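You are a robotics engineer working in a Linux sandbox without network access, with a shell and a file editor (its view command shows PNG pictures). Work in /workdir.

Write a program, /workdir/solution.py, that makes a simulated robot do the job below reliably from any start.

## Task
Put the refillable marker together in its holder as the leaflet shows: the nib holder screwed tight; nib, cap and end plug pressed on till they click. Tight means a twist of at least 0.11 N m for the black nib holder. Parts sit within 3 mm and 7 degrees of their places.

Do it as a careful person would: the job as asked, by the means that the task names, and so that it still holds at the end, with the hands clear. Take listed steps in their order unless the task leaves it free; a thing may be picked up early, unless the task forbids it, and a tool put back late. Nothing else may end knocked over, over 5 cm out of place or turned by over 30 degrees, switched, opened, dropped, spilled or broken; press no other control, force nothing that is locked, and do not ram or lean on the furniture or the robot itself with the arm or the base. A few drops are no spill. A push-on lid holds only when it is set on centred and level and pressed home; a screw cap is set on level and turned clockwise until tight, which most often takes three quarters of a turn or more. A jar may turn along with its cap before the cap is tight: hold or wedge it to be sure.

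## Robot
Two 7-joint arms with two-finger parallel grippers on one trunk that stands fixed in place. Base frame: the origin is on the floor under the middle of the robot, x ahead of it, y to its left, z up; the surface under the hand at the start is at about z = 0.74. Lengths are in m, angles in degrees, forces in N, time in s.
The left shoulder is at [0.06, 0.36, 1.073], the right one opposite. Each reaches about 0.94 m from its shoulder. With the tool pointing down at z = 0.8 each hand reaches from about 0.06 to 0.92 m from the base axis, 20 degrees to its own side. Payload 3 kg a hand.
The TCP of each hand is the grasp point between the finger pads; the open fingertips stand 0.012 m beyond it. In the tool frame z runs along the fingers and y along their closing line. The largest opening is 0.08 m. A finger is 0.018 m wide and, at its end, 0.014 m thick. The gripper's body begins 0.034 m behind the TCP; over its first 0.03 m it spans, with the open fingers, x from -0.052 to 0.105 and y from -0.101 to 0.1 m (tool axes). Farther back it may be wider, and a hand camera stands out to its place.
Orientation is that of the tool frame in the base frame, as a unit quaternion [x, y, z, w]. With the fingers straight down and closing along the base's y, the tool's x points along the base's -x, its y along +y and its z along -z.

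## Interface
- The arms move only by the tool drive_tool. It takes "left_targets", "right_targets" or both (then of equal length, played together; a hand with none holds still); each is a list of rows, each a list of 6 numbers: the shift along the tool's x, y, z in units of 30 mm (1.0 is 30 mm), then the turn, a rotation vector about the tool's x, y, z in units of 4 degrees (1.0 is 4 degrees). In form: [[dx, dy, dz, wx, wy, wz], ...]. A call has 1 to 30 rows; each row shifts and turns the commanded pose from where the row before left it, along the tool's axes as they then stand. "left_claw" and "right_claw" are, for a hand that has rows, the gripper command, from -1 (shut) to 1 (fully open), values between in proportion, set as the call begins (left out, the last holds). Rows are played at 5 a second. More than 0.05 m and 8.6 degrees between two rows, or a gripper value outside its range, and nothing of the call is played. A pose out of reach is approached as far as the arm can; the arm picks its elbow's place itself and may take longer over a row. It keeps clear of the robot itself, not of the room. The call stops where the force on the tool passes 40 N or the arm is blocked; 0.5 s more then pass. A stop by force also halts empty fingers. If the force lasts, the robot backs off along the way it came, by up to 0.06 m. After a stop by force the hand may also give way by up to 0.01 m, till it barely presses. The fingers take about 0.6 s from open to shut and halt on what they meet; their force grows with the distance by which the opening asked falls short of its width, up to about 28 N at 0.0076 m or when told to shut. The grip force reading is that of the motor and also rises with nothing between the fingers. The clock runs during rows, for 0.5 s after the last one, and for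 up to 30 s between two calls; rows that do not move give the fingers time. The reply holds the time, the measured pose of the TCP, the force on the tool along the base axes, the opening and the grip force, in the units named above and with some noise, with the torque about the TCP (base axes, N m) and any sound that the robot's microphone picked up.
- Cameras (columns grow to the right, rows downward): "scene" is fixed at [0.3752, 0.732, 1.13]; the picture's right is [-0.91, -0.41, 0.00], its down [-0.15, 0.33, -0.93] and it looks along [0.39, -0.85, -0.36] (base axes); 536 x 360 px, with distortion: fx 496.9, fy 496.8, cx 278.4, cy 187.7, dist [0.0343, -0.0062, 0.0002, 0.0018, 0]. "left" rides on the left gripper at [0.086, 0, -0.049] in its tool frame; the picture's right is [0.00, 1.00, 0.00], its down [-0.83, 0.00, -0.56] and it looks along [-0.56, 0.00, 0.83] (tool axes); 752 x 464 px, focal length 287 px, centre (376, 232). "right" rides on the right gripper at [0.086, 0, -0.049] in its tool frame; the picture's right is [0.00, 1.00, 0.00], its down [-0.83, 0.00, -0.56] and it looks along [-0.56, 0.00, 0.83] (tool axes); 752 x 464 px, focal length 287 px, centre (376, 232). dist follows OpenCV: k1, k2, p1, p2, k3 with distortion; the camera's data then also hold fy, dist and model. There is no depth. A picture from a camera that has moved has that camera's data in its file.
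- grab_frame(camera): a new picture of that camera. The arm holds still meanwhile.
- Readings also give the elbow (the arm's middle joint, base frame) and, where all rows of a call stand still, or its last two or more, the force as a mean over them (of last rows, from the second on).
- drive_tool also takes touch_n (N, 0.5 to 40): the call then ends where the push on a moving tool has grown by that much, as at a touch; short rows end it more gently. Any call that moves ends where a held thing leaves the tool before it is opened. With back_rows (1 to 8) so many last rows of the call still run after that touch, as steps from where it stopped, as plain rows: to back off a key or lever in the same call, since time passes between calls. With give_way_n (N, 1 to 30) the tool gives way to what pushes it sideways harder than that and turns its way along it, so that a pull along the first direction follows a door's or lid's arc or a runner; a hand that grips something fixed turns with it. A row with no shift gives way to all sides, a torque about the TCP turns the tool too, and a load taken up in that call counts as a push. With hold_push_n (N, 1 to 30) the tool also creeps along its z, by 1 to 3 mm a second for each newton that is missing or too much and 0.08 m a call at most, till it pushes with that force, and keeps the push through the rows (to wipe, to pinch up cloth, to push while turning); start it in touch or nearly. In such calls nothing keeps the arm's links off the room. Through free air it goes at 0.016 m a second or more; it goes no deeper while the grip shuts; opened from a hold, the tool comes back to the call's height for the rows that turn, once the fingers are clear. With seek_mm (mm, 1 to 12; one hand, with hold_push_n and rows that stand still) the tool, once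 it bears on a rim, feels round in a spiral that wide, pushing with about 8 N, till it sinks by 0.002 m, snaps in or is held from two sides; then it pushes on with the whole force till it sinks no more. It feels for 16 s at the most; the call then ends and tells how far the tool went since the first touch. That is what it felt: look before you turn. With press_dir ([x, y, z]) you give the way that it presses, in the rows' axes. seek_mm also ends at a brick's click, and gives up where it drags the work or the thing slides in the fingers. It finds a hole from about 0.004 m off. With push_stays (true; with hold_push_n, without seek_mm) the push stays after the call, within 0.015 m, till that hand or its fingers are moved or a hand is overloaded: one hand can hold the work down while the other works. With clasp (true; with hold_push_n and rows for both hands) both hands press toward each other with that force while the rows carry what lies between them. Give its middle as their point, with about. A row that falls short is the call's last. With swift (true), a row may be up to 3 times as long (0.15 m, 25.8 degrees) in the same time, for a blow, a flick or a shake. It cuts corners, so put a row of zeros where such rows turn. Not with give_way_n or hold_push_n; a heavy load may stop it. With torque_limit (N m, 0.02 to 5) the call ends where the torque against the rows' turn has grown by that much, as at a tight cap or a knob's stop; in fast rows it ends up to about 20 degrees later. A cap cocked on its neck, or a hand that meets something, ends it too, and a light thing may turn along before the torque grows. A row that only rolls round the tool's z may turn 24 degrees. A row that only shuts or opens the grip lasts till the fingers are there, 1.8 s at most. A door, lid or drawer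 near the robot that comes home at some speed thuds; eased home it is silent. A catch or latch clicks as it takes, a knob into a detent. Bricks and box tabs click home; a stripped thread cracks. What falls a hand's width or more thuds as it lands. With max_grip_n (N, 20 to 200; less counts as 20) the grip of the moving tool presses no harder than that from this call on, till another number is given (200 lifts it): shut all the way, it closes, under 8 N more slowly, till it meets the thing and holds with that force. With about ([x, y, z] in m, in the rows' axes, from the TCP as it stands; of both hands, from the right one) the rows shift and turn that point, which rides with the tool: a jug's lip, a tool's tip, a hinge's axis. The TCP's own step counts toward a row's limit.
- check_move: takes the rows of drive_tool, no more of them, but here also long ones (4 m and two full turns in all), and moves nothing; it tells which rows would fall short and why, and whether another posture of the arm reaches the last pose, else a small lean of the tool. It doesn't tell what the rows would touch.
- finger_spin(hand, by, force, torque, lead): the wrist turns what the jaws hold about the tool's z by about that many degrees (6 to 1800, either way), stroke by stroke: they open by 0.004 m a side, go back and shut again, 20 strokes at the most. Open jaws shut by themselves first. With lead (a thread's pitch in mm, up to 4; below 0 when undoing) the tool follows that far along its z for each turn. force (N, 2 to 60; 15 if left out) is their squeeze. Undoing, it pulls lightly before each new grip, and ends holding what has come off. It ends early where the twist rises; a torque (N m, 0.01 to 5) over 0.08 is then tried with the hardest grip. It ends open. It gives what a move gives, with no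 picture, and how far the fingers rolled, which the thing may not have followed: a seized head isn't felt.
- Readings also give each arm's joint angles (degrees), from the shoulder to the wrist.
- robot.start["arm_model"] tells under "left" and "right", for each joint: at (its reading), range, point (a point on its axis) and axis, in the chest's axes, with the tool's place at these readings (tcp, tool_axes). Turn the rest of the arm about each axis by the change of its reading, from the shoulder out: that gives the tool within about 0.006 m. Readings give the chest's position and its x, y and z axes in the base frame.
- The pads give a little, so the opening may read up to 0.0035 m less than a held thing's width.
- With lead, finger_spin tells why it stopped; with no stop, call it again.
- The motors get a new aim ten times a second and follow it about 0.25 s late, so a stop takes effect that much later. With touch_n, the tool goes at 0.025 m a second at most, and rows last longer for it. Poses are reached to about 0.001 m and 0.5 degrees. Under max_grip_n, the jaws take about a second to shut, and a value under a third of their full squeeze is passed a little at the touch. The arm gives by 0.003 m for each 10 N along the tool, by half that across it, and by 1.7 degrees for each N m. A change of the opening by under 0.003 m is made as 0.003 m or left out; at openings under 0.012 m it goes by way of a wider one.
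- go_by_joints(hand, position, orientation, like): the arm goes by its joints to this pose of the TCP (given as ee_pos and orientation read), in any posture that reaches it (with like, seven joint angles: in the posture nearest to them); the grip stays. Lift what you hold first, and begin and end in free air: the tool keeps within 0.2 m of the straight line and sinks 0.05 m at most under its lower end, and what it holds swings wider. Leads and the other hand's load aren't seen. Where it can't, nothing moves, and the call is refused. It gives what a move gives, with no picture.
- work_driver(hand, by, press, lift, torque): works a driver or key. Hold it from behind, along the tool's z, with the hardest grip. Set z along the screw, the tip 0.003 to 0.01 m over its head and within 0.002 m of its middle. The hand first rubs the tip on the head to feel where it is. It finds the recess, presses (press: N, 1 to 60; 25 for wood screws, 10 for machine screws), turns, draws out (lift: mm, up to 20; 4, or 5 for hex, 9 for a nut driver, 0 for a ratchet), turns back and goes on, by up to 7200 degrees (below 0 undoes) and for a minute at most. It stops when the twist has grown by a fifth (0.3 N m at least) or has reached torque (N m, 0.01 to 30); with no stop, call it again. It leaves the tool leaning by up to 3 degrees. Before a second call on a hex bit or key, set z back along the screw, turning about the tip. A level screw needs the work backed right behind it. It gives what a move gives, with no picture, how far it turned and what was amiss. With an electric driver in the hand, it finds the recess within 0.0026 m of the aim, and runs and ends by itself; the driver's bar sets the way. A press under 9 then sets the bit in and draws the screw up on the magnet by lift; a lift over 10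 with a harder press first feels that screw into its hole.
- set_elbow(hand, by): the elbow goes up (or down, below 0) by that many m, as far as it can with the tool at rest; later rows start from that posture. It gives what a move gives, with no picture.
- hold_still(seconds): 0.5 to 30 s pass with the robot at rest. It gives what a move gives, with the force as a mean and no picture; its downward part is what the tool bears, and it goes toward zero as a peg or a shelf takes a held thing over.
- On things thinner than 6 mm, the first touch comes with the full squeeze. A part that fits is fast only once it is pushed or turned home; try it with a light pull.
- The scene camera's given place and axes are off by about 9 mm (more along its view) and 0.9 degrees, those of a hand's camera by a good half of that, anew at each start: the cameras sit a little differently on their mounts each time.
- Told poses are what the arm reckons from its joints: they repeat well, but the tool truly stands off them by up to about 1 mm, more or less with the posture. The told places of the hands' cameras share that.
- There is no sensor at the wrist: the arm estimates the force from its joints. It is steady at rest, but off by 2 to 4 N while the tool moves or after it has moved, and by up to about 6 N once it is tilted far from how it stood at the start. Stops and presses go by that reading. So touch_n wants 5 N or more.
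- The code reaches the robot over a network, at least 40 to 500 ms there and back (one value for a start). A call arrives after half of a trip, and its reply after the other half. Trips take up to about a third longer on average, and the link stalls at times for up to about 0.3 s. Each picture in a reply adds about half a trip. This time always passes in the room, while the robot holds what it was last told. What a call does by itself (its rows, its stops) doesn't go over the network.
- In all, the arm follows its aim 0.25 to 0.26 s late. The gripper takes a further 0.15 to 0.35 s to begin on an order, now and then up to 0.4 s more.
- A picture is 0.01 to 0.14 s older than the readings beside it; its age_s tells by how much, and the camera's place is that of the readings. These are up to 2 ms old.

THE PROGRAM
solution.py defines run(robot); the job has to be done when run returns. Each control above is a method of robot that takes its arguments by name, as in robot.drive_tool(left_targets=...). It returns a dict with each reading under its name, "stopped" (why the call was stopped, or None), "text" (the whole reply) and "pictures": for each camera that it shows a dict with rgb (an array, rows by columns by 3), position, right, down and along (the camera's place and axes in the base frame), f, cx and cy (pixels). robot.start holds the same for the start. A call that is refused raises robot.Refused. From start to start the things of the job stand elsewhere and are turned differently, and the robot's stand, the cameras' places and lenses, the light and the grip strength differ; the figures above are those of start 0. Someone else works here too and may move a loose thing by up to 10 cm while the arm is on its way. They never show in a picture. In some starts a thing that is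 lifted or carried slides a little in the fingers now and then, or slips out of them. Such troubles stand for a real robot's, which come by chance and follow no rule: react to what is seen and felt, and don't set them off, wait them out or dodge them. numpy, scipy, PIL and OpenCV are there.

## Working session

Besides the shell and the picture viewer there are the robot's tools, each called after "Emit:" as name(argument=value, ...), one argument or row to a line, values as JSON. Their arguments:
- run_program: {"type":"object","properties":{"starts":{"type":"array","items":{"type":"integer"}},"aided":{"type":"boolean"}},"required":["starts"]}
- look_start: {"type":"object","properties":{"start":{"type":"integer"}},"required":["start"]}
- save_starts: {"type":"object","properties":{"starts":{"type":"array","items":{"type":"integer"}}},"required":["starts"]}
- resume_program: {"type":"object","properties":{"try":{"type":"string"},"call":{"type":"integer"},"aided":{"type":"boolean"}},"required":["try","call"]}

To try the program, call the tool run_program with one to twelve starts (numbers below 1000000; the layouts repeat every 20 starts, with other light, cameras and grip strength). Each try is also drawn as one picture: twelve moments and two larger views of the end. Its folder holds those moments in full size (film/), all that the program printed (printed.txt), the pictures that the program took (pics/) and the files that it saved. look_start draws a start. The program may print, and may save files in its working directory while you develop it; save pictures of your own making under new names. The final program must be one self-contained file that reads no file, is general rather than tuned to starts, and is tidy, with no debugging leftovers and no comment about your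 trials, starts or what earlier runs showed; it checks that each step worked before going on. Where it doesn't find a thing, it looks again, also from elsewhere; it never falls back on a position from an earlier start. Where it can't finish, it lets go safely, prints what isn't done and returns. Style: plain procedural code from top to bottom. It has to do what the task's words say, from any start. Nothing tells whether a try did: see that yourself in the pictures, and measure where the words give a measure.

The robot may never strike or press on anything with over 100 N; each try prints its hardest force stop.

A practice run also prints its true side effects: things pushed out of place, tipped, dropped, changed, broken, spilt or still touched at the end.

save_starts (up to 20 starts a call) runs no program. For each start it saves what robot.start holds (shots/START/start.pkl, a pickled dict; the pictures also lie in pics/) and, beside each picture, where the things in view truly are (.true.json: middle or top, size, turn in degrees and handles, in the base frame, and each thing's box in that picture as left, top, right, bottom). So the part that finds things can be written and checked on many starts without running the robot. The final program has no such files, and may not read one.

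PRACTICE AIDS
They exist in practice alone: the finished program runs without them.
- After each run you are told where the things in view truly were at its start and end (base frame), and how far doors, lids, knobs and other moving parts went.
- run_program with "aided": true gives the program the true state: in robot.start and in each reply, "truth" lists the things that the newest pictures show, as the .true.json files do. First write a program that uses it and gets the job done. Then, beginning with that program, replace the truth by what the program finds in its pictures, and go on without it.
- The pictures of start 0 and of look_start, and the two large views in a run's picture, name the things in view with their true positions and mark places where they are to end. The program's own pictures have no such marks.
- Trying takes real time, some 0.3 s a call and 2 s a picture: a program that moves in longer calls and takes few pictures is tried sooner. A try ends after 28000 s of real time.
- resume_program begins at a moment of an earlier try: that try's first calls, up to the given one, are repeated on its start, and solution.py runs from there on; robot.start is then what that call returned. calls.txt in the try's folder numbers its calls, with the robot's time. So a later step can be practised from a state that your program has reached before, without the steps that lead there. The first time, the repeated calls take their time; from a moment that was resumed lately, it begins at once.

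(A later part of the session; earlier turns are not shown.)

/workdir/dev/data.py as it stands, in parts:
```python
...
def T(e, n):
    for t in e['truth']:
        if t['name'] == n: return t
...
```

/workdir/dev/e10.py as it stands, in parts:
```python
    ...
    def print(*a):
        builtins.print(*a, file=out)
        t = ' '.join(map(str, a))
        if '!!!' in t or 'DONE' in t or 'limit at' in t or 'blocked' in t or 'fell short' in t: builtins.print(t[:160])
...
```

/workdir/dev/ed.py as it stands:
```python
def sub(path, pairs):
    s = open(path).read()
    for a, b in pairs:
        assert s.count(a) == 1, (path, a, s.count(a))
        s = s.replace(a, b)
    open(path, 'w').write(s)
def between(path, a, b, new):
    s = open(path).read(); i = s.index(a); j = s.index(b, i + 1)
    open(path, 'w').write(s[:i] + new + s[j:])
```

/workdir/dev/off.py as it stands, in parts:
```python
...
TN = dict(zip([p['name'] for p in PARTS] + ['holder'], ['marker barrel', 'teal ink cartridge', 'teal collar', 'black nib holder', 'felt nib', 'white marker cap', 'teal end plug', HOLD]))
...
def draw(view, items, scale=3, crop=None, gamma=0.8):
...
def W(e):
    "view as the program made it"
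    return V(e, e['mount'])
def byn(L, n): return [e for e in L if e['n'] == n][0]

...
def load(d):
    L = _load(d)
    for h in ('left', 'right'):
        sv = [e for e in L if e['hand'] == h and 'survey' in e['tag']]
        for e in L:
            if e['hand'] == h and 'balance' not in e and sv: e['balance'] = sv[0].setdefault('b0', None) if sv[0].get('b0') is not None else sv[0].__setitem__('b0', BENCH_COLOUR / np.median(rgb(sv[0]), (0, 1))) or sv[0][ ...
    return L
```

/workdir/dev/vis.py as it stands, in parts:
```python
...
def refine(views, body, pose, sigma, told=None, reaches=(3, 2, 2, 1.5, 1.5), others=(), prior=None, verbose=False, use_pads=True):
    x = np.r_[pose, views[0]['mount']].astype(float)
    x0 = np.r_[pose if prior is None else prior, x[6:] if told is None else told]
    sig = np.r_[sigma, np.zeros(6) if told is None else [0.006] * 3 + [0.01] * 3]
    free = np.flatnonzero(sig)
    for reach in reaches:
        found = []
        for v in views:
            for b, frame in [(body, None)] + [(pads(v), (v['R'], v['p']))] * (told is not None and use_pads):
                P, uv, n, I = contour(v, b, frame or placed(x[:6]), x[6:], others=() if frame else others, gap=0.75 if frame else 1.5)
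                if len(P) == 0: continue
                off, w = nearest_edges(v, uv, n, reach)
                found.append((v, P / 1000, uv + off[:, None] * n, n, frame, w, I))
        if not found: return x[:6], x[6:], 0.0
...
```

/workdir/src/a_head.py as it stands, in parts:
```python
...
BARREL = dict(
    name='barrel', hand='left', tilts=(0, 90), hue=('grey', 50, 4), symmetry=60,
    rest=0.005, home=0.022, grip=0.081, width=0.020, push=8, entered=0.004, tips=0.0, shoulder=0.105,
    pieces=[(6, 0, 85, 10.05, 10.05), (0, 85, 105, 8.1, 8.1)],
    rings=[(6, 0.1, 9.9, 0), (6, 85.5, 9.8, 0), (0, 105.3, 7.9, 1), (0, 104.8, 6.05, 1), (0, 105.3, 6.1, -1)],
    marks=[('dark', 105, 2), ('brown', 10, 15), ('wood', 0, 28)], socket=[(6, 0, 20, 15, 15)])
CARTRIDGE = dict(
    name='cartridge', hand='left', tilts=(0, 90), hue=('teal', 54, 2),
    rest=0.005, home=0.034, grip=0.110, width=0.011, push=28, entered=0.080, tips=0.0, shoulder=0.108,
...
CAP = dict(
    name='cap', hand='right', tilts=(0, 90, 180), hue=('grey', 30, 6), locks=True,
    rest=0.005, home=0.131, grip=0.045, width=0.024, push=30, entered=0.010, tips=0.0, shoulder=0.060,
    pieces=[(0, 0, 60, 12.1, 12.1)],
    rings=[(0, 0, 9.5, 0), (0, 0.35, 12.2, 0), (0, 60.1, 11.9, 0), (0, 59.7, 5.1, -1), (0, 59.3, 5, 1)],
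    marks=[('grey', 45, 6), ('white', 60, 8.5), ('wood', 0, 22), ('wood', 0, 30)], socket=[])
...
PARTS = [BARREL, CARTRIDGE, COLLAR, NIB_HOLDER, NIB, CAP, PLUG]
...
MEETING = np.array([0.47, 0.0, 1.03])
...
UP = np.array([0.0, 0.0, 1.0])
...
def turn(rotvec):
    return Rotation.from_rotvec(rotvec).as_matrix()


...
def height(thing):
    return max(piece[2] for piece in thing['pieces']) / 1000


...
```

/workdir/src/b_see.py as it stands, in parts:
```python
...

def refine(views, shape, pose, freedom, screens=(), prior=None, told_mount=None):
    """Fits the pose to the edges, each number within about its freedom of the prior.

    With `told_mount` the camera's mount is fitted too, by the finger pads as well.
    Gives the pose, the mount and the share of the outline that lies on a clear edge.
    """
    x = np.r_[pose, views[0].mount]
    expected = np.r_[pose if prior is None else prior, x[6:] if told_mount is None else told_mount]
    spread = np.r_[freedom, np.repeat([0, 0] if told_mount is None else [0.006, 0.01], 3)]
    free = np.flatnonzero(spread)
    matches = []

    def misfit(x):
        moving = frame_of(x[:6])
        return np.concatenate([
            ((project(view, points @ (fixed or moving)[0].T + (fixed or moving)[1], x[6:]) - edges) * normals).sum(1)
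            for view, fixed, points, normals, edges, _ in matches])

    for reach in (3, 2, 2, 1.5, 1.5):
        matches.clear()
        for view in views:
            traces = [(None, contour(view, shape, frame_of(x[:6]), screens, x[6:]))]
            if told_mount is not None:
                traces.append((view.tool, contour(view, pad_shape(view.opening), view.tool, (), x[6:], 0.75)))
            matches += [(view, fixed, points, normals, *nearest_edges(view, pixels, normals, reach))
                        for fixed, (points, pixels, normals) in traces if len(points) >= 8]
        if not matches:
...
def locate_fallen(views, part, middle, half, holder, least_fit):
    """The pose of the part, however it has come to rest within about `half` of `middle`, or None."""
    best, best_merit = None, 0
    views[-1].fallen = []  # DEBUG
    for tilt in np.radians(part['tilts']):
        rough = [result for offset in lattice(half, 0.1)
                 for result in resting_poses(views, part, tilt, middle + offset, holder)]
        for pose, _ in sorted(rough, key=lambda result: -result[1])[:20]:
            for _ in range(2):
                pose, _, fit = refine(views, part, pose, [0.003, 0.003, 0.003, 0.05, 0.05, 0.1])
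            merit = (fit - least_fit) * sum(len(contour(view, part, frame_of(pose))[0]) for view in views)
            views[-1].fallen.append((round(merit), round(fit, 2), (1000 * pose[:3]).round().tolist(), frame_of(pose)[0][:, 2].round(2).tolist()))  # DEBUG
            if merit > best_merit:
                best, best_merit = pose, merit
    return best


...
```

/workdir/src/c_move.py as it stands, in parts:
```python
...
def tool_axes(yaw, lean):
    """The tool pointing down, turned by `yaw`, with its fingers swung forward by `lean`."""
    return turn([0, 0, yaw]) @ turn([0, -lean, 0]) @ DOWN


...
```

Emit:
run_program(
  starts=[360],
  aided=true,
)

```text
start 360: the program ran to its end; ended at 81 s after 30 calls; force stops 0; side effects: none; picture: runs/030_start360/film.png
truly, at the start (base frame, m): steel marker holder middle [0.698, 0.084, 0.764], turned -163.0 degrees; marker barrel middle [0.734, 0.302, 0.797], turned -111.0 degrees; teal ink cartridge middle [0.706, 0.231, 0.799], turned -111.0 degrees; teal collar middle [0.647, 0.295, 0.754], turned -111.0 degrees; black nib holder middle [0.729, -0.082, 0.766], turned -90.0 degrees; felt nib middle [0.649, -0.082, 0.764], turned -90.0 degrees; white marker cap middle [0.729, -0.158, 0.775], turned -90.0 degrees; teal end plug middle [0.649, -0.158, 0.754], turned -90.0 degrees; nib tray middle [0.689, -0.12, 0.75], turned -90.0 degrees; barrel tray middle [0.683, 0.281, 0.753], turned -111.0 degrees
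truly, at the end (base frame, m): steel marker holder middle [0.698, 0.084, 0.764], turned -163.0 degrees; marker barrel middle [0.734, 0.302, 0.797], turned -111.0 degrees; teal ink cartridge middle [0.706, 0.231, 0.799], turned -111.0 degrees; teal collar middle [0.647, 0.295, 0.754], turned -111.0 degrees; black nib holder middle [0.729, -0.082, 0.766], turned -90.0 degrees; felt nib middle [0.649, -0.082, 0.764], turned -90.0 degrees; white marker cap middle [0.729, -0.158, 0.775], turned -90.0 degrees; teal end plug middle [0.649, -0.158, 0.754], turned -90.0 degrees; barrel tray middle [0.683, 0.281, 0.753], turned -111.0 degrees; nib tray middle [0.689, -0.12, 0.75], turned -90.0 degrees
pre l True [-18, -58, 71, 169, 164, 41, -110] [-0.16, 0.21, 1.26] 
in l True [-21, -68, 79, 169, 164, 44, -99] [-0.18, 0.18, 1.21] 
solution.py:581: UserWarning: Gimbal lock detected. Setting third angle to zero since it is not possible to uniquely determine all angles.
  return all(drive(hand, rows[first:first + 30], **options) for first in range(0, count, 30))
face l True [-85, -40, 90, 148, 119, 120, -139] [0.13, 0.15, 1.31] 
face in l True [-76, -40, 96, 144, 131, 108, -134] [0.09, 0.14, 1.31] 
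roll l True [-82, -23, 103, 142, 120, 96, -51] [0.12, 0.21, 1.36] 
unroll l True [-76, -40, 96, 144, 131, 108, -134] [0.09, 0.14, 1.31] 
roll2 l True [-73, -63, 94, 146, 151, 122, -209] [0.05, 0.06, 1.21] 
home l True [-84, -83, 93, 142, 164, 148, -209] [0.11, 0.04, 1.1] 
yaw 60 l True [-86, -84, 92, 141, 163, 149, -209] [0.12, 0.04, 1.1] 
yaw 100 l True [-89, -91, 88, 140, 164, 155, -209] [0.14, 0.04, 1.07] 
yaw 120 l True [-94, -99, 83, 139, 163, 161, -209] [0.16, 0.05, 1.04] 
yaw 140 l True [-94, -98, 83, 139, 163, 161, -209] [0.16, 0.05, 1.04] 
yaw 60 l True [-94, -98, 83, 139, 163, 161, -209] [0.16, 0.05, 1.04] 
yaw 0 l True [-94, -98, 83, 139, 163, 161, -209] [0.16, 0.05, 1.04] 
yaw -90 l True [-91, -82, 70, 136, 69, 98, -140] [0.14, 0.05, 1.15] 
yaw -170 l True [-79, -52, 71, 138, 51, 73, -209] [0.09, 0.12, 1.29] 
yaw -200 l True [-32, -18, 32, 143, 11, 52, -208] [0.06, 0.31, 1.4] 
yaw -220 l True [41, -19, -40, 142, -15, 54, -208] [0.06, 0.43, 1.39] 
yaw -100 l True [23, -16, -22, 143, -8, 53, -94] [0.06, 0.39, 1.4] 
yaw 0 l True [10, -15, -10, 143, -3, 52, 2] [0.06, 0.37, 1.4] 
pre r True [-18, -57, 69, 168, 164, 41, -112] [-0.15, -0.21, 1.27] 
in r True [-22, -71, 81, 169, 164, 46, -95] [-0.18, -0.17, 1.19] 
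face r True [-85, -44, 90, 149, 121, 123, -137] [0.12, -0.13, 1.3] 
face in r True [-75, -43, 95, 144, 134, 110, -132] [0.08, -0.13, 1.3] 
roll r True [-80, -25, 100, 143, 121, 97, -51] [0.11, -0.2, 1.35] 
unroll r True [-76, -43, 95, 144, 133, 110, -133] [0.09, -0.13, 1.3] 
roll2 r True [-73, -66, 94, 147, 154, 124, -206] [0.05, -0.06, 1.2] 
home r True [-77, -49, 70, 139, 49, 71, -37] [0.09, -0.13, 1.3] 
{}
```

```bash
cd /workdir/dev; cat > ik.py <<'E'
from off import *
s=pickle.load(open(sorted(glob.glob('/workdir/shots/*/start.pkl'))[0],'rb'))
Mo=s['arm_model']['left']; q0=np.array(Mo['at']); P=np.array(Mo['point']); A=np.array(Mo['axis']); RG=np.array(Mo['range'])
def fk(q):
    R=np.eye(3); t=np.zeros(3); pts=[]
    for k in range(7):
        pts.append(R@P[k]+t)
        r=turn(A[k]/np.linalg.norm(A[k])*np.radians(q[k]-q0[k])); t=t+R@(P[k]-r@P[k]); R=R@r
    return R@np.array(Mo['tool_axes']).T, R@Mo['tcp']+t+[0,0,1.073], np.array(pts)+[0,0,1.073]
def ik(place,axes,like,ey):
    def f(q):
        R,t,p=fk(q); return np.r_[1000*(t-place),300*Rotation.from_matrix(R.T@axes).as_rotvec(),100*(p[3,1]-ey),0.002*(q-like)]
    r=least_squares(f,np.clip(like,RG[:,0]+6,RG[:,1]-6),bounds=(RG[:,0]+5,RG[:,1]-5)); return r.x,np.abs(r.fun[:6]).max()
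park=np.array([0,-15,0,143,0,52,0.])
def path(q): 
    F=[fk(park+u*(q-park)) for u in np.linspace(0,1,21)]
    return 'max elbow y %.2f wrist y %.2f tcp zmin %.2f ymin %.2f'%(max(f[2][3,1] for f in F),max(f[2][5,1] for f in F),min(f[1][2] for f in F),min(f[1][1] for f in F))
if __name__=='__main__':
    for q in ([-57.5,61.1,91.4,138.8,-50.4,26.6,-25.4],[105.3,-67.8,-73,141.3,-40,41.9,-33.2],[53.2,-43.2,-35.6,141.8,-17.1,48.8,-22.5]):
        R,t,p=fk(np.array(q)); print(t.round(3),'elbow',p[3].round(2),'wrist',p[5].round(2))
    for name,half,yaw,back in (('giver',45,-90,0),('taker',45,-90,0.115),('taker in',45,-90,0.035),('giver180',90,-90,0),('giver180b',90,90,0),('taker180',90,0,0.1),('taker180 in',90,0,0.02),('taker180b',90,180,0.1)):
        axes=turn([-np.radians(half),0,0])@tool_axes(np.radians(yaw),0); place=MEETING-back*axes[:,2]
        for ey in (0.45,0.36,0.28):
            best=min((ik(place,axes,park+[0,0,0,0,j5,0,j7],ey) for j5 in (-70,0,70) for j7 in (-120,0)),key=lambda r:(round(r[1]),np.abs(r[0]-park).sum()))
            q,e=best; print(name,ey,q.round().astype(int).tolist(),'err %.1f'%e,fk(q)[2][3].round(2),path(q))
E
python3 ik.py
```

```text
[0.47 0.   1.03] elbow [0.28 0.55 1.23] wrist [0.43 0.2  1.12]
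[0.47 0.08 1.11] elbow [0.21 0.61 1.21] wrist [0.42 0.28 1.2 ]
[0.49 0.25 1.19] elbow [-0.    0.52  1.35] wrist [0.35 0.35 1.33]
giver 0.45 [118, -30, -80, 142, 23, 19, -78] err 0.0 [0.2  0.45 1.35] max elbow y 0.47 wrist y 0.36 tcp zmin 1.02 ymin -0.00
giver 0.36 [100, -9, -63, 138, 59, 32, -102] err 0.0 [0.13 0.36 1.39] max elbow y 0.39 wrist y 0.36 tcp zmin 1.02 ymin 0.00
giver 0.28 [-36, -11, 69, 136, 75, 47, -110] err 0.0 [0.08 0.28 1.39] max elbow y 0.36 wrist y 0.36 tcp zmin 1.02 ymin 0.00
taker 0.45 [69, -25, -41, 141, 37, 41, -87] err 0.0 [0.08 0.45 1.39] max elbow y 0.45 wrist y 0.36 tcp zmin 1.02 ymin 0.08
taker 0.36 [19, -18, 4, 139, 56, 53, -100] err 0.0 [0.04 0.36 1.4 ] max elbow y 0.36 wrist y 0.36 tcp zmin 1.02 ymin 0.08
taker 0.28 [-24, -24, 42, 138, 68, 66, -106] err 0.0 [0.02 0.28 1.39] max elbow y 0.36 wrist y 0.36 tcp zmin 1.02 ymin 0.08
taker in 0.45 [104, -26, -68, 142, 31, 25, -84] err 0.0 [0.16 0.45 1.37] max elbow y 0.45 wrist y 0.36 tcp zmin 1.02 ymin 0.02
taker in 0.36 [58, -9, -25, 139, 59, 39, -102] err 0.0 [0.1  0.36 1.4 ] max elbow y 0.37 wrist y 0.36 tcp zmin 1.02 ymin 0.02
taker in 0.28 [-28, -16, 56, 137, 73, 53, -109] err 0.0 [0.06 0.28 1.39] max elbow y 0.36 wrist y 0.36 tcp zmin 1.02 ymin 0.02
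giver180 0.45 [-54, 30, 81, 139, 97, 52, -154] err 0.0 [0.23 0.45 1.34] max elbow y 0.45 wrist y 0.36 tcp zmin 0.90 ymin 0.00
giver180 0.36 [-34, 11, 58, 140, 105, 70, -151] err 0.0 [0.18 0.36 1.38] max elbow y 0.36 wrist y 0.36 tcp zmin 0.96 ymin 0.00
giver180 0.28 [76, 9, -54, 141, 113, 84, -146] err 0.0 [0.15 0.28 1.38] max elbow y 0.37 wrist y 0.36 tcp zmin 0.98 ymin -0.00
giver180b 0.45 [-54, 30, 81, 139, 97, 52, 26] err 0.0 [0.23 0.45 1.34] max elbow y 0.45 wrist y 0.36 tcp zmin 0.90 ymin -0.00
giver180b 0.36 [-34, 11, 58, 140, 105, 70, 29] err 0.0 [0.18 0.36 1.38] max elbow y 0.36 wrist y 0.36 tcp zmin 0.96 ymin -0.00
giver180b 0.28 [76, 9, -54, 141, 113, 84, 33] err 0.0 [0.15 0.28 1.38] max elbow y 0.37 wrist y 0.36 tcp zmin 0.98 ymin -0.00
taker180 0.45 [-75, 20, 85, 146, 88, 68, -59] err 0.0 [0.17 0.45 1.37] max elbow y 0.45 wrist y 0.36 tcp zmin 0.91 ymin 0.10
taker180 0.36 [-44, 3, 52, 146, 96, 83, -58] err 0.0 [0.15 0.36 1.39] max elbow y 0.36 wrist y 0.36 tcp zmin 0.96 ymin 0.10
taker180 0.28 [89, 13, -82, 146, 103, 97, -56] err 0.0 [0.14 0.28 1.38] max elbow y 0.37 wrist y 0.36 tcp zmin 0.95 ymin 0.10
taker180 in 0.45 [-58, 28, 82, 141, 95, 56, -63] err 0.0 [0.21 0.45 1.35] max elbow y 0.45 wrist y 0.36 tcp zmin 0.91 ymin 0.02
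taker180 in 0.36 [-37, 9, 58, 142, 104, 73, -60] err 0.0 [0.18 0.36 1.38] max elbow y 0.36 wrist y 0.36 tcp zmin 0.96 ymin 0.02
taker180 in 0.28 [82, 10, -63, 143, 111, 87, -56] err 0.0 [0.15 0.28 1.38] max elbow y 0.37 wrist y 0.36 tcp zmin 0.97 ymin 0.02
taker180b 0.45 [102, -83, -91, 152, 25, 18, -204] err 0.9 [0.21 0.65 1.11] max elbow y 0.66 wrist y 0.42 tcp zmin 1.02 ymin 0.10
taker180b 0.36 [102, -83, -91, 152, 25, 18, -204] err 1.2 [0.21 0.65 1.11] max elbow y 0.66 wrist y 0.42 tcp zmin 1.02 ymin 0.10
taker180b 0.28 [102, -83, -91, 152, 25, 18, -204] err 1.6 [0.21 0.65 1.11] max elbow y 0.66 wrist y 0.42 tcp zmin 1.02 ymin 0.10
```

```bash
cd /workdir/dev; cat > ik2.py <<'E'
from ik import *
def near(place,axes,like):
    def f(q):
        R,t,p=fk(q); return np.r_[1000*(t-place),300*Rotation.from_matrix(R.T@axes).as_rotvec(),0.01*(q-like)]
    return min((least_squares(f,np.clip(like+d,RG[:,0]+6,RG[:,1]-6),bounds=(RG[:,0]+5,RG[:,1]-5)) for d in ([0]*7,[40,0,-40,0,0,0,0],[-40,0,40,0,0,0,0])),key=lambda r:r.cost).x
for like in ([0,-10,0,140,80,65,-100],[0,-10,20,140,90,75,-105]):
  like=np.array(like,float); print(like)
  for name,half,yaw,back in (('giver',45,-90,0),('giver98',49,-90,0),('taker',45,-90,0.115),('taker barrel',45,-90,0.155),('giver180',90,-90,0),('taker180',90,0,0.1)):
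    axes=turn([-np.radians(half),0,0])@tool_axes(np.radians(yaw),0); place=MEETING-back*axes[:,2]
    q=near(place,axes,like); print(name,q.round().astype(int).tolist(),fk(q)[2][3].round(2),path(q))
E
python3 ik2.py
```

```text
[   0.  -10.    0.  140.   80.   65. -100.]
giver [16, -4, 19, 136, 68, 40, -107] [0.11 0.32 1.39] max elbow y 0.36 wrist y 0.36 tcp zmin 1.02 ymin 0.00
giver98 [16, -4, 18, 137, 74, 42, -113] [0.11 0.32 1.39] max elbow y 0.36 wrist y 0.36 tcp zmin 1.02 ymin 0.00
taker [7, -18, 15, 139, 59, 56, -102] [0.03 0.34 1.4 ] max elbow y 0.36 wrist y 0.36 tcp zmin 1.02 ymin 0.08
taker barrel [5, -22, 13, 138, 56, 62, -101] [0.02 0.34 1.4 ] max elbow y 0.36 wrist y 0.36 tcp zmin 1.02 ymin 0.11
giver180 [11, 6, 12, 141, 109, 77, -149] [0.17 0.32 1.38] max elbow y 0.36 wrist y 0.36 tcp zmin 0.98 ymin 0.00
taker180 [4, 2, 5, 146, 97, 85, -58] [0.15 0.35 1.39] max elbow y 0.36 wrist y 0.36 tcp zmin 0.98 ymin 0.10
[   0.  -10.   20.  140.   90.   75. -105.]
giver [5, -4, 30, 136, 69, 41, -107] [0.1  0.32 1.39] max elbow y 0.36 wrist y 0.36 tcp zmin 1.02 ymin 0.00
giver98 [5, -4, 29, 137, 75, 42, -113] [0.11 0.32 1.39] max elbow y 0.36 wrist y 0.36 tcp zmin 1.02 ymin 0.00
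taker [-5, -20, 26, 138, 63, 59, -104] [0.03 0.32 1.4 ] max elbow y 0.36 wrist y 0.36 tcp zmin 1.02 ymin 0.08
taker barrel [-8, -23, 23, 137, 60, 66, -103] [0.01 0.32 1.39] max elbow y 0.36 wrist y 0.36 tcp zmin 1.02 ymin 0.11
giver180 [2, 6, 21, 141, 108, 76, -149] [0.17 0.33 1.38] max elbow y 0.36 wrist y 0.36 tcp zmin 0.98 ymin 0.00
taker180 [-6, 2, 14, 146, 97, 85, -58] [0.15 0.35 1.39] max elbow y 0.36 wrist y 0.36 tcp zmin 0.98 ymin 0.10
```

```bash
cd /workdir/dev; grep -n 'picture' ../runs/029_start362/full.txt | sed -n 20,30p | cut -c1-60; cat > ft3.py <<'E'
from off import *
L=load('/workdir/runs/029_start362'); es=[e for e in L if 'look_closely' in e['tag']][:3]; views=[W(e) for e in es]
t=T(es[0],TN['barrel']); print(t['centre'],t['tilt'],t['yaw'])
holder=es[0]['seen']['holder']
pose=locate_fallen(views,BARREL,np.array([0.576,0.316]),(0,0),holder,0.3); print(sorted(views[-1].fallen)[-3:])
for roll in range(0,60,10):
    p=pose+[0,0,0,0,0,np.radians(roll)]
    for _ in range(3): p,_,fit=refine(views,BARREL,p,[0.003,0.003,0.003,0.05,0.05,0.1])
    print(roll,round(fit,2),p[:3].round(4),np.degrees(p[3:]).round(1))
cv2.imwrite('/workdir/m1.png',np.hstack([draw(v,[(BARREL,pose)],2.5,(480,480)) for v in views])[...,::-1])
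E
python3 ft3.py
```

```text
110:    58 picture 
118:    60 picture 
122:    62 picture 
126:    64 picture 
130:    66 picture 
140:      68 picture 
142:      70 picture 
144:      72 picture 
151:    75 picture 
155:    77 picture 
159:    79 picture 
[0.574, 0.312, 0.759] 97 -91.0
[(52, 0.39, [525.0, 298.0, 751.0], [0.99, 0.15, 0.05]), (69, 0.42, [527.0, 301.0, 754.0], [1.0, 0.1, -0.02]), (85, 0.45, [523.0, 321.0, 753.0], [1.0, -0.08, -0.01])]
0 0.44 [0.52 0.32 0.75] [  6.7  90.2 378.6]
10 0.37 [0.52 0.32 0.75] [  6.1  89.7 391.6]
20 0.41 [0.52 0.32 0.75] [  6.5  90.9 403.1]
30 0.41 [0.52 0.32 0.75] [  6.6  90.7 403.2]
40 0.41 [0.52 0.32 0.75] [  6.6  90.8 404. ]
50 0.44 [0.52 0.32 0.75] [  6.8  90.2 438.3]
```

View /workdir/m1.png

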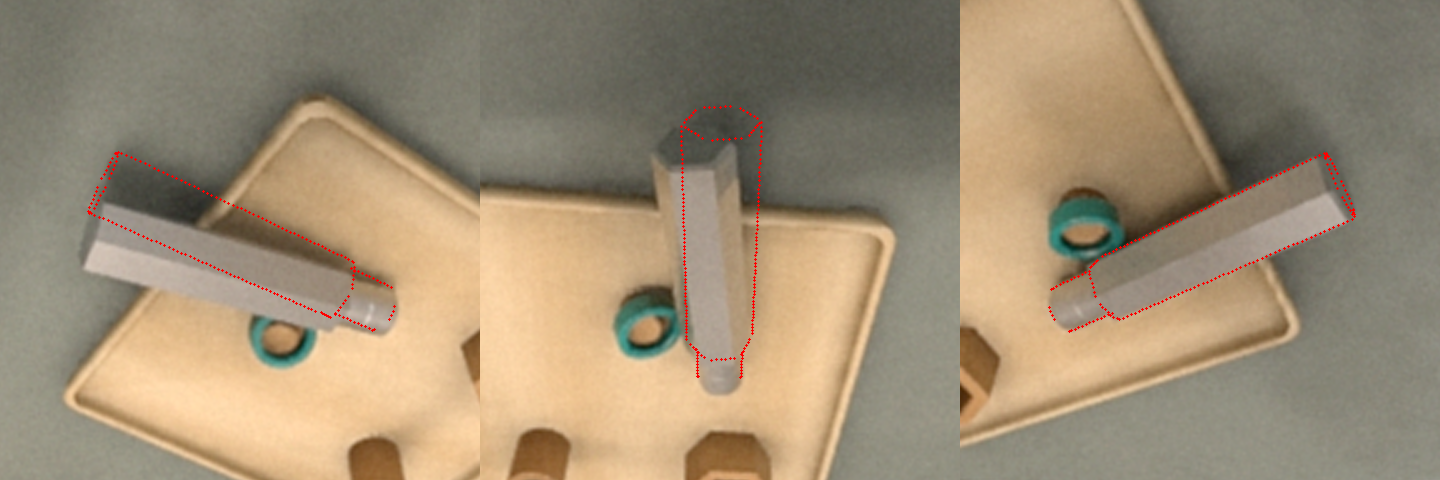

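```bash
cd /workdir; python3 - <<'E'
import sys; sys.path.insert(0,'dev')
from ed import *
sub('src/b_see.py', [
("prior=None, told_mount=None):", "told_mount=None, reaches=(3, 2, 2, 1.5, 1.5)):"),
("each number within about its freedom of the prior.", "changing each number by about its freedom at most."),
("    With `told_mount` the camera's mount is fitted too, by the finger pads as well.\n", "    With `told_mount` the camera's mount is fitted too, by the finger pads as well.\n    `reaches` says for each round how many pixels away an edge is sought.\n"),
("np.r_[pose if prior is None else prior, x[6:]", "np.r_[pose, x[6:]"),
("for reach in (3, 2, 2, 1.5, 1.5):", "for reach in reaches:"),
("""            for _ in range(2):
                pose, _, fit = refine(views, part, pose, [0.003, 0.003, 0.003, 0.05, 0.05, 0.1])
""", """            pose, _, fit = refine(views, part, pose, [0.005, 0.005, 0.005, 0.07, 0.07, 0.1],
                                  reaches=(10, 8, 6, 5, 4, 3, 2, 2, 1.5, 1.5))
"""),
])
E
grep -n 'prior' src/*; cd dev; cat > ft.py <<'E'
from off import *
from multiprocessing import Pool
cv2.setNumThreads(1)
def job(a):
    d, k, ns, least = a; part = PARTS[k]
    L=load(d)
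    es=[e for e in L[-8:] if e['hand']==part['hand']] if ns is None else [e for e in L if ns in e['tag']][:3] if isinstance(ns,str) else [byn(L,n) for n in ns]
    t=next((t for t in [T(e,TN[part['name']]) for e in es] if t),None)
    if ns is None and t['tilt']<15 and k not in (5,6): return ''
    rng=np.random.default_rng(k)
    views=[W(e) for e in es]; holder=es[0]['seen']['holder']
    half=(0,0) if isinstance(ns,str) else (0.1,0.1)
    t0=time.time(); locate_fallen(views,part,t['centre'][:2]+rng.uniform(-.005,.005,2),half,holder,least); dt=time.time()-t0
    s='%s %-10s t%3d z%2d %4.1fs '%(d[-12:],part['name'],t['tilt'],1000*t['foot_top_z'][0]-740,dt)
    shown=[]
    for m,fit,o,ax in sorted(views[-1].fallen)[::-1]:
        ax=np.array(ax); c=np.array(o)/1000+ax*height(part)/2
        if any(np.linalg.norm(c-c2)<0.004 and ax@a2>0.95 for c2,a2 in shown): continue
        shown.append((c,ax))
        if len(shown)<4: s+=' | m%.0f f%.2f d%.1f t%d'%(m,fit,1000*np.linalg.norm(c-t['centre']),np.degrees(np.arccos(np.clip(ax[2],-1,1))))
    return s+'\n'
if __name__=='__main__':
    R='/workdir/runs/'
    J=[(R+'029_start%d'%n,k,'look_closely',0.55) for n,k in ((360,0),(362,0),(363,5),(364,0))]+[(R+'028_start360',0,'look_closely',0.55),(R+'028_start361',5,'look_closely',0.55),(R+'028_start362',0,(51,53,55,57),0.45),(R+'029_start362',0,(52,54,56,58),0.45)]
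    J+=[(d,k,None,0.45) for k in range(7) for d in sorted(glob.glob(R+'024_*'))]
    with Pool() as p: print(''.join(p.map(job,J,1)))
E
time OMP_NUM_THREADS=1 python3 ft.py
```

```text
029_start360 barrel     t 90 z 5  1.8s  | m110 f0.74 d1.8 t90 | m-82 f0.43 d1.6 t87 | m-88 f0.40 d19.6 t91
029_start362 barrel     t 97 z 3  1.8s  | m-46 f0.47 d7.3 t95 | m-73 f0.42 d6.9 t91 | m-86 f0.42 d9.0 t83
029_start363 cap        t 90 z-3  0.6s  | m-34 f0.09 d51.7 t180 | m-36 f0.19 d35.1 t90 | m-39 f0.09 d58.1 t0
029_start364 barrel     t 90 z 0  1.8s  | m4 f0.56 d1.5 t90 | m-53 f0.47 d20.7 t89 | m-126 f0.35 d1.4 t90
028_start360 barrel     t 90 z 0  1.9s  | m129 f0.77 d1.0 t90 | m-66 f0.45 d1.2 t88 | m-152 f0.29 d15.3 t88
028_start361 cap        t  0 z 5  1.4s  | m157 f0.84 d1.0 t0 | m68 f0.67 d1.0 t180 | m-137 f0.30 d52.4 t88
028_start362 barrel     t 90 z 5  8.5s  | m124 f0.64 d11.3 t90 | m-21 f0.42 d2.9 t89 | m-27 f0.41 d3.4 t92
029_start362 barrel     t 97 z 3  7.7s  | m47 f0.53 d16.9 t95 | m-34 f0.39 d9.3 t87 | m-45 f0.38 d15.3 t91
024_start340 barrel     t 95 z 3  9.3s  | m305 f0.82 d1.4 t94 | m115 f0.58 d1.1 t83 | m8 f0.46 d3.6 t88
024_start343 barrel     t 90 z-5  9.3s  | m239 f0.72 d1.8 t89 | m142 f0.63 d20.2 t90 | m28 f0.49 d19.6 t90
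024_start343 cartridge  t 94 z18  2.4s  | m237 f0.72 d6.1 t92 | m219 f0.70 d5.7 t85 | m146 f0.62 d11.6 t94
024_start351 cartridge  t 97 z-1  2.5s  | m5 f0.46 d10.0 t87 | m-19 f0.43 d20.3 t88 | m-25 f0.42 d12.8 t87
024_start340 nib holder t 98 z-2  1.8s  | m134 f0.73 d0.7 t100 | m7 f0.47 d0.9 t95 | m6 f0.46 d1.5 t87
024_start342 nib        t 90 z-1  1.5s  | m81 f0.69 d0.7 t87 | m52 f0.61 d2.8 t88 | m6 f0.47 d42.2 t91
024_start354 nib        t 90 z-3  1.5s  | m113 f0.80 d2.2 t90 | m35 f0.55 d2.4 t88 | m2 f0.46 d41.4 t90
024_start340 cap        t  0 z 5  7.1s  | m270 f0.83 d2.7 t0 | m169 f0.67 d2.3 t180 | m55 f0.53 d193.0 t87
024_start342 cap        t  0 z 5  7.0s  | m311 f0.89 d0.7 t0 | m202 f0.71 d0.0 t180 | m118 f0.60 d143.6 t87
024_start343 cap        t 90 z-5  7.4s  | m322 f0.87 d0.8 t89 | m293 f0.85 d1.4 t91 | m76 f0.55 d110.1 t87
024_start345 cap        t 90 z 3  7.6s  | m257 f0.81 d1.8 t88 | m185 f0.69 d1.4 t88 | m87 f0.56 d102.9 t91
024_start347 cap        t 90 z-3  7.5s  | m315 f0.85 d1.5 t89 | m295 f0.84 d1.6 t91 | m103 f0.60 d6.9 t75
024_start349 cap        t 90 z 2  6.2s  | m295 f0.85 d1.4 t89 | m281 f0.81 d0.6 t89 | m47 f0.51 d145.8 t85
024_start351 cap        t  0 z 5  6.8s  | m244 f0.79 d0.9 t0 | m126 f0.61 d1.2 t180 | m77 f0.55 d165.6 t91
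024_start354 cap        t 90 z-4  7.5s  | m271 f0.81 d1.5 t90 | m267 f0.81 d2.2 t90 | m43 f0.51 d4.1 t76
024_start340 end plug   t 36 z-5  0.3s  | m95 f0.85 d2.3 t0 | m29 f0.54 d5.5 t180 | m-5 f0.43 d133.3 t180
024_start342 end plug   t136 z-3  0.2s  | m68 f0.83 d2.5 t0 | m52 f0.66 d1.7 t180
024_start343 end plug   t180 z 0  0.1s  | m32 f0.86 d5.2 t180 | m17 f0.77 d3.0 t0
024_start345 end plug   t 36 z-7  0.2s  | m88 f0.86 d2.1 t0 | m59 f0.64 d2.5 t180 | m4 f0.47 d86.8 t0
024_start347 end plug   t  0 z22  0.1s  | m93 f0.88 d1.4 t0 | m62 f0.65 d2.4 t180
024_start349 end plug   t180 z 5  0.2s  | m59 f0.70 d1.4 t180 | m42 f0.71 d4.2 t0 | m-35 f0.34 d131.2 t180
024_start351 end plug   t  0 z 5  0.3s  | m95 f0.89 d1.0 t0 | m56 f0.63 d3.1 t180 | m28 f0.54 d150.3 t180
024_start354 end plug   t180 z 0  0.1s  | m129 f0.86 d1.0 t180 | m79 f0.82 d2.0 t0

real	0m58.309s
user	1m54.448s
sys	0m1.007s
```

```bash
cd /workdir; python3 - <<'E'
import sys; sys.path.insert(0,'dev')
from ed import *
sub('src/b_see.py', [
(", reaches=(3, 2, 2, 1.5, 1.5)):", "):"),
("    `reaches` says for each round how many pixels away an edge is sought.\n", ""),
("for reach in reaches:", "for reach in (3, 2, 2, 1.5, 1.5):"),
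("""            pose, _, fit = refine(views, part, pose, [0.005, 0.005, 0.005, 0.07, 0.07, 0.1],
                                  reaches=(10, 8, 6, 5, 4, 3, 2, 2, 1.5, 1.5))
""", """            for _ in range(3):
                pose, _, fit = refine(views, part, pose, [0.003, 0.003, 0.003, 0.05, 0.05, 0.1])
"""),
("[:20]:", "[:15]:"),
])
sub('src/a_head.py', [("tilts=(0, 90), hue=('grey', 50", "tilts=(0, 83, 90, 97), hue=('grey', 50"), ("tilts=(0, 90), hue=('teal', 54", "tilts=(0, 83, 90, 97), hue=('teal', 54")])
E
cd dev; time OMP_NUM_THREADS=1 python3 ft.py | head -16; grep -n -A4 '< locate_fallen' ../runs/029_start363/full.txt | cut -c1-130
```

```text
029_start360 barrel     t 90 z 5  5.2s  | m109 f0.74 d1.9 t90 | m-69 f0.43 d6.1 t81 | m-82 f0.43 d1.6 t87
029_start362 barrel     t 97 z 3  5.1s  | m-30 f0.50 d8.3 t96 | m-49 f0.46 d6.0 t98 | m-68 f0.43 d7.9 t92
029_start363 cap        t 90 z-3  0.7s  | m-41 f0.22 d52.6 t90 | m-41 f0.07 d58.1 t0 | m-41 f0.03 d55.0 t180
029_start364 barrel     t 90 z 0  5.2s  | m-8 f0.54 d2.1 t89 | m-37 f0.49 d6.1 t84 | m-47 f0.48 d19.6 t89
028_start360 barrel     t 90 z 0  5.2s  | m128 f0.77 d1.0 t90 | m-92 f0.41 d5.5 t92 | m-101 f0.37 d5.7 t81
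028_start361 cap        t  0 z 5  1.4s  | m158 f0.85 d1.0 t0 | m69 f0.67 d1.0 t180 | m-119 f0.34 d54.3 t90
028_start362 barrel     t 90 z 5 21.9s  | m122 f0.63 d10.8 t90 | m88 f0.58 d6.6 t97 | m45 f0.52 d2.9 t89
029_start362 barrel     t 97 z 3 19.5s  | m31 f0.50 d15.8 t94 | m6 f0.46 d2.1 t98 | m-33 f0.39 d6.4 t98
024_start340 barrel     t 95 z 3 24.6s  | m304 f0.82 d1.4 t94 | m134 f0.60 d0.5 t81 | m15 f0.47 d5.5 t84
024_start343 barrel     t 90 z-5 24.5s  | m235 f0.71 d1.8 t89 | m146 f0.64 d20.2 t90 | m31 f0.48 d22.4 t96
024_start343 cartridge  t 94 z18  7.0s  | m157 f0.63 d10.2 t80 | m146 f0.62 d7.1 t91 | m137 f0.61 d10.0 t94
024_start351 cartridge  t 97 z-1  7.4s  | m216 f0.69 d0.9 t81 | m166 f0.64 d2.0 t97 | m60 f0.52 d11.0 t84
024_start340 nib holder t 98 z-2  2.2s  | m136 f0.73 d0.9 t100 | m38 f0.53 d5.7 t96 | m10 f0.47 d1.3 t95
024_start342 nib        t 90 z-1  1.8s  | m107 f0.77 d1.4 t90 | m50 f0.60 d2.8 t88 | m24 f0.52 d3.0 t91
024_start354 nib        t 90 z-3  1.8s  | m115 f0.81 d2.2 t90 | m12 f0.48 d4.9 t89 | m4 f0.46 d3.1 t89
024_start340 cap        t  0 z 5  7.8s  | m270 f0.83 d2.7 t0 | m169 f0.67 d2.3 t180 | m36 f0.50 d192.5 t82
117:    < locate_fallen [787.5, -74.6, 752.2] [-86.0, -3.6, 119.8] 
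118-        (87, 0.56, [787.0, -75.0, 752.0], [-0.04, 1.0, 0.07])
119-        (77, 0.56, [782.0, 77.0, 754.0], [0.05, -1.0, -0.04])
120-        (29, 0.49, [786.0, -15.0, 755.0], [-0.06, -1.0, 0.05])
121-    > look_closely r cap [786.2, -44.7, 754.2] ..
--
151:    < locate_fallen [464.8, -5.5, 752.7] [37.3, -83.0, 232.5] 
152-        (270, 0.83, [465.0, -6.0, 753.0], [-0.91, -0.41, -0.02])
153-        (246, 0.76, [410.0, -30.0, 753.0], [0.91, 0.42, -0.01])
154-        (17, 0.48, [759.0, 265.0, 757.0], [-0.61, 0.79, -0.03])
155-    > look_closely r cap [437.5, -17.8, 752.1] ..
--
164:      < locate_fallen [410.8, -29.8, 752.6] [-37.3, 82.3, 52.6] 
165-          (117, 0.75, [411.0, -30.0, 753.0], [0.91, 0.41, -0.01])
166-          (104, 0.75, [466.0, -5.0, 752.0], [-0.91, -0.41, 0.01])
167-          (-149, 0.26, [468.0, -11.0, 752.0], [-0.99, -0.16, 0.04])
168-    < look_closely [410.8, -29.8, 752.6] [-37.3, 82.3, 52.6] 
--
234:      < locate_fallen [506.7, 19.5, 739.6] [-0.1, -0.0, 30.0] 
235-          (36, 0.62, [507.0, 20.0, 740.0], [-0.0, 0.0, 1.0])
236-          (-37, 0.49, [507.0, 20.0, 800.0], [-0.0, -0.0, -1.0])
237-          (-175, 0.23, [553.0, 5.0, 753.0], [-0.95, 0.3, -0.02])
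238-    < look_closely [506.7, 19.5, 739.6] [-0.1, -0.0, 30.0] 
real	1m41.520s
user	3m20.821s
sys	0m0.722s
```

```bash
cd /workdir/dev; cat > ft3.py <<'E'
from off import *
L=load('/workdir/runs/029_start363'); E=[e for e in L if 'look_closely' in e['tag']]; holder=E[0]['seen']['holder']
rows=[]
for es,mid in ((E[3:6],[0.4375,-0.018]),(E[6:9],[0.507,0.02])):
    views=[W(e) for e in es]
    pose=locate_fallen(views,CAP,np.array(mid),(0,0),holder,0.3)
    rows.append(np.hstack([draw(v,[(CAP,pose)],4,(460,400)) for v in views]))
L=load('/workdir/runs/029_start362'); es=[e for e in L if 'look_closely' in e['tag']][:3]; views=[W(e) for e in es]
t=T(es[0],TN['barrel']); c=np.array(t['centre']); best=[]
for h in range(-8,9,2):
  for roll in (0,15,30,45):
    hd=np.radians(h); a=np.array([np.cos(hd),np.sin(hd),0]); tl=np.radians(97); ax=a*np.sin(tl)+UP*np.cos(tl)
    p=np.r_[c-0.0525*ax,tl*np.cross(UP,a)[:2],hd+np.radians(roll)]
    for _ in range(3): p,_,fit=refine(views,BARREL,p,[0.003,0.003,0.003,0.05,0.05,0.1])
    best.append((fit,h,roll,p))
best.sort(key=lambda b:-b[0]); print([(round(b[0],2),b[1],b[2]) for b in best[:6]])
rows.append(np.hstack([draw(v,[(BARREL,best[0][3])],2.5,(460,400)) for v in views]))
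cv2.imwrite('/workdir/m1.png',np.vstack(rows)[...,::-1])
E
python3 ft3.py
```

```text
[(0.55, 4, 15), (0.55, -4, 30), (0.55, 2, 30), (0.55, 2, 15), (0.55, 6, 15), (0.55, 4, 30)]
```

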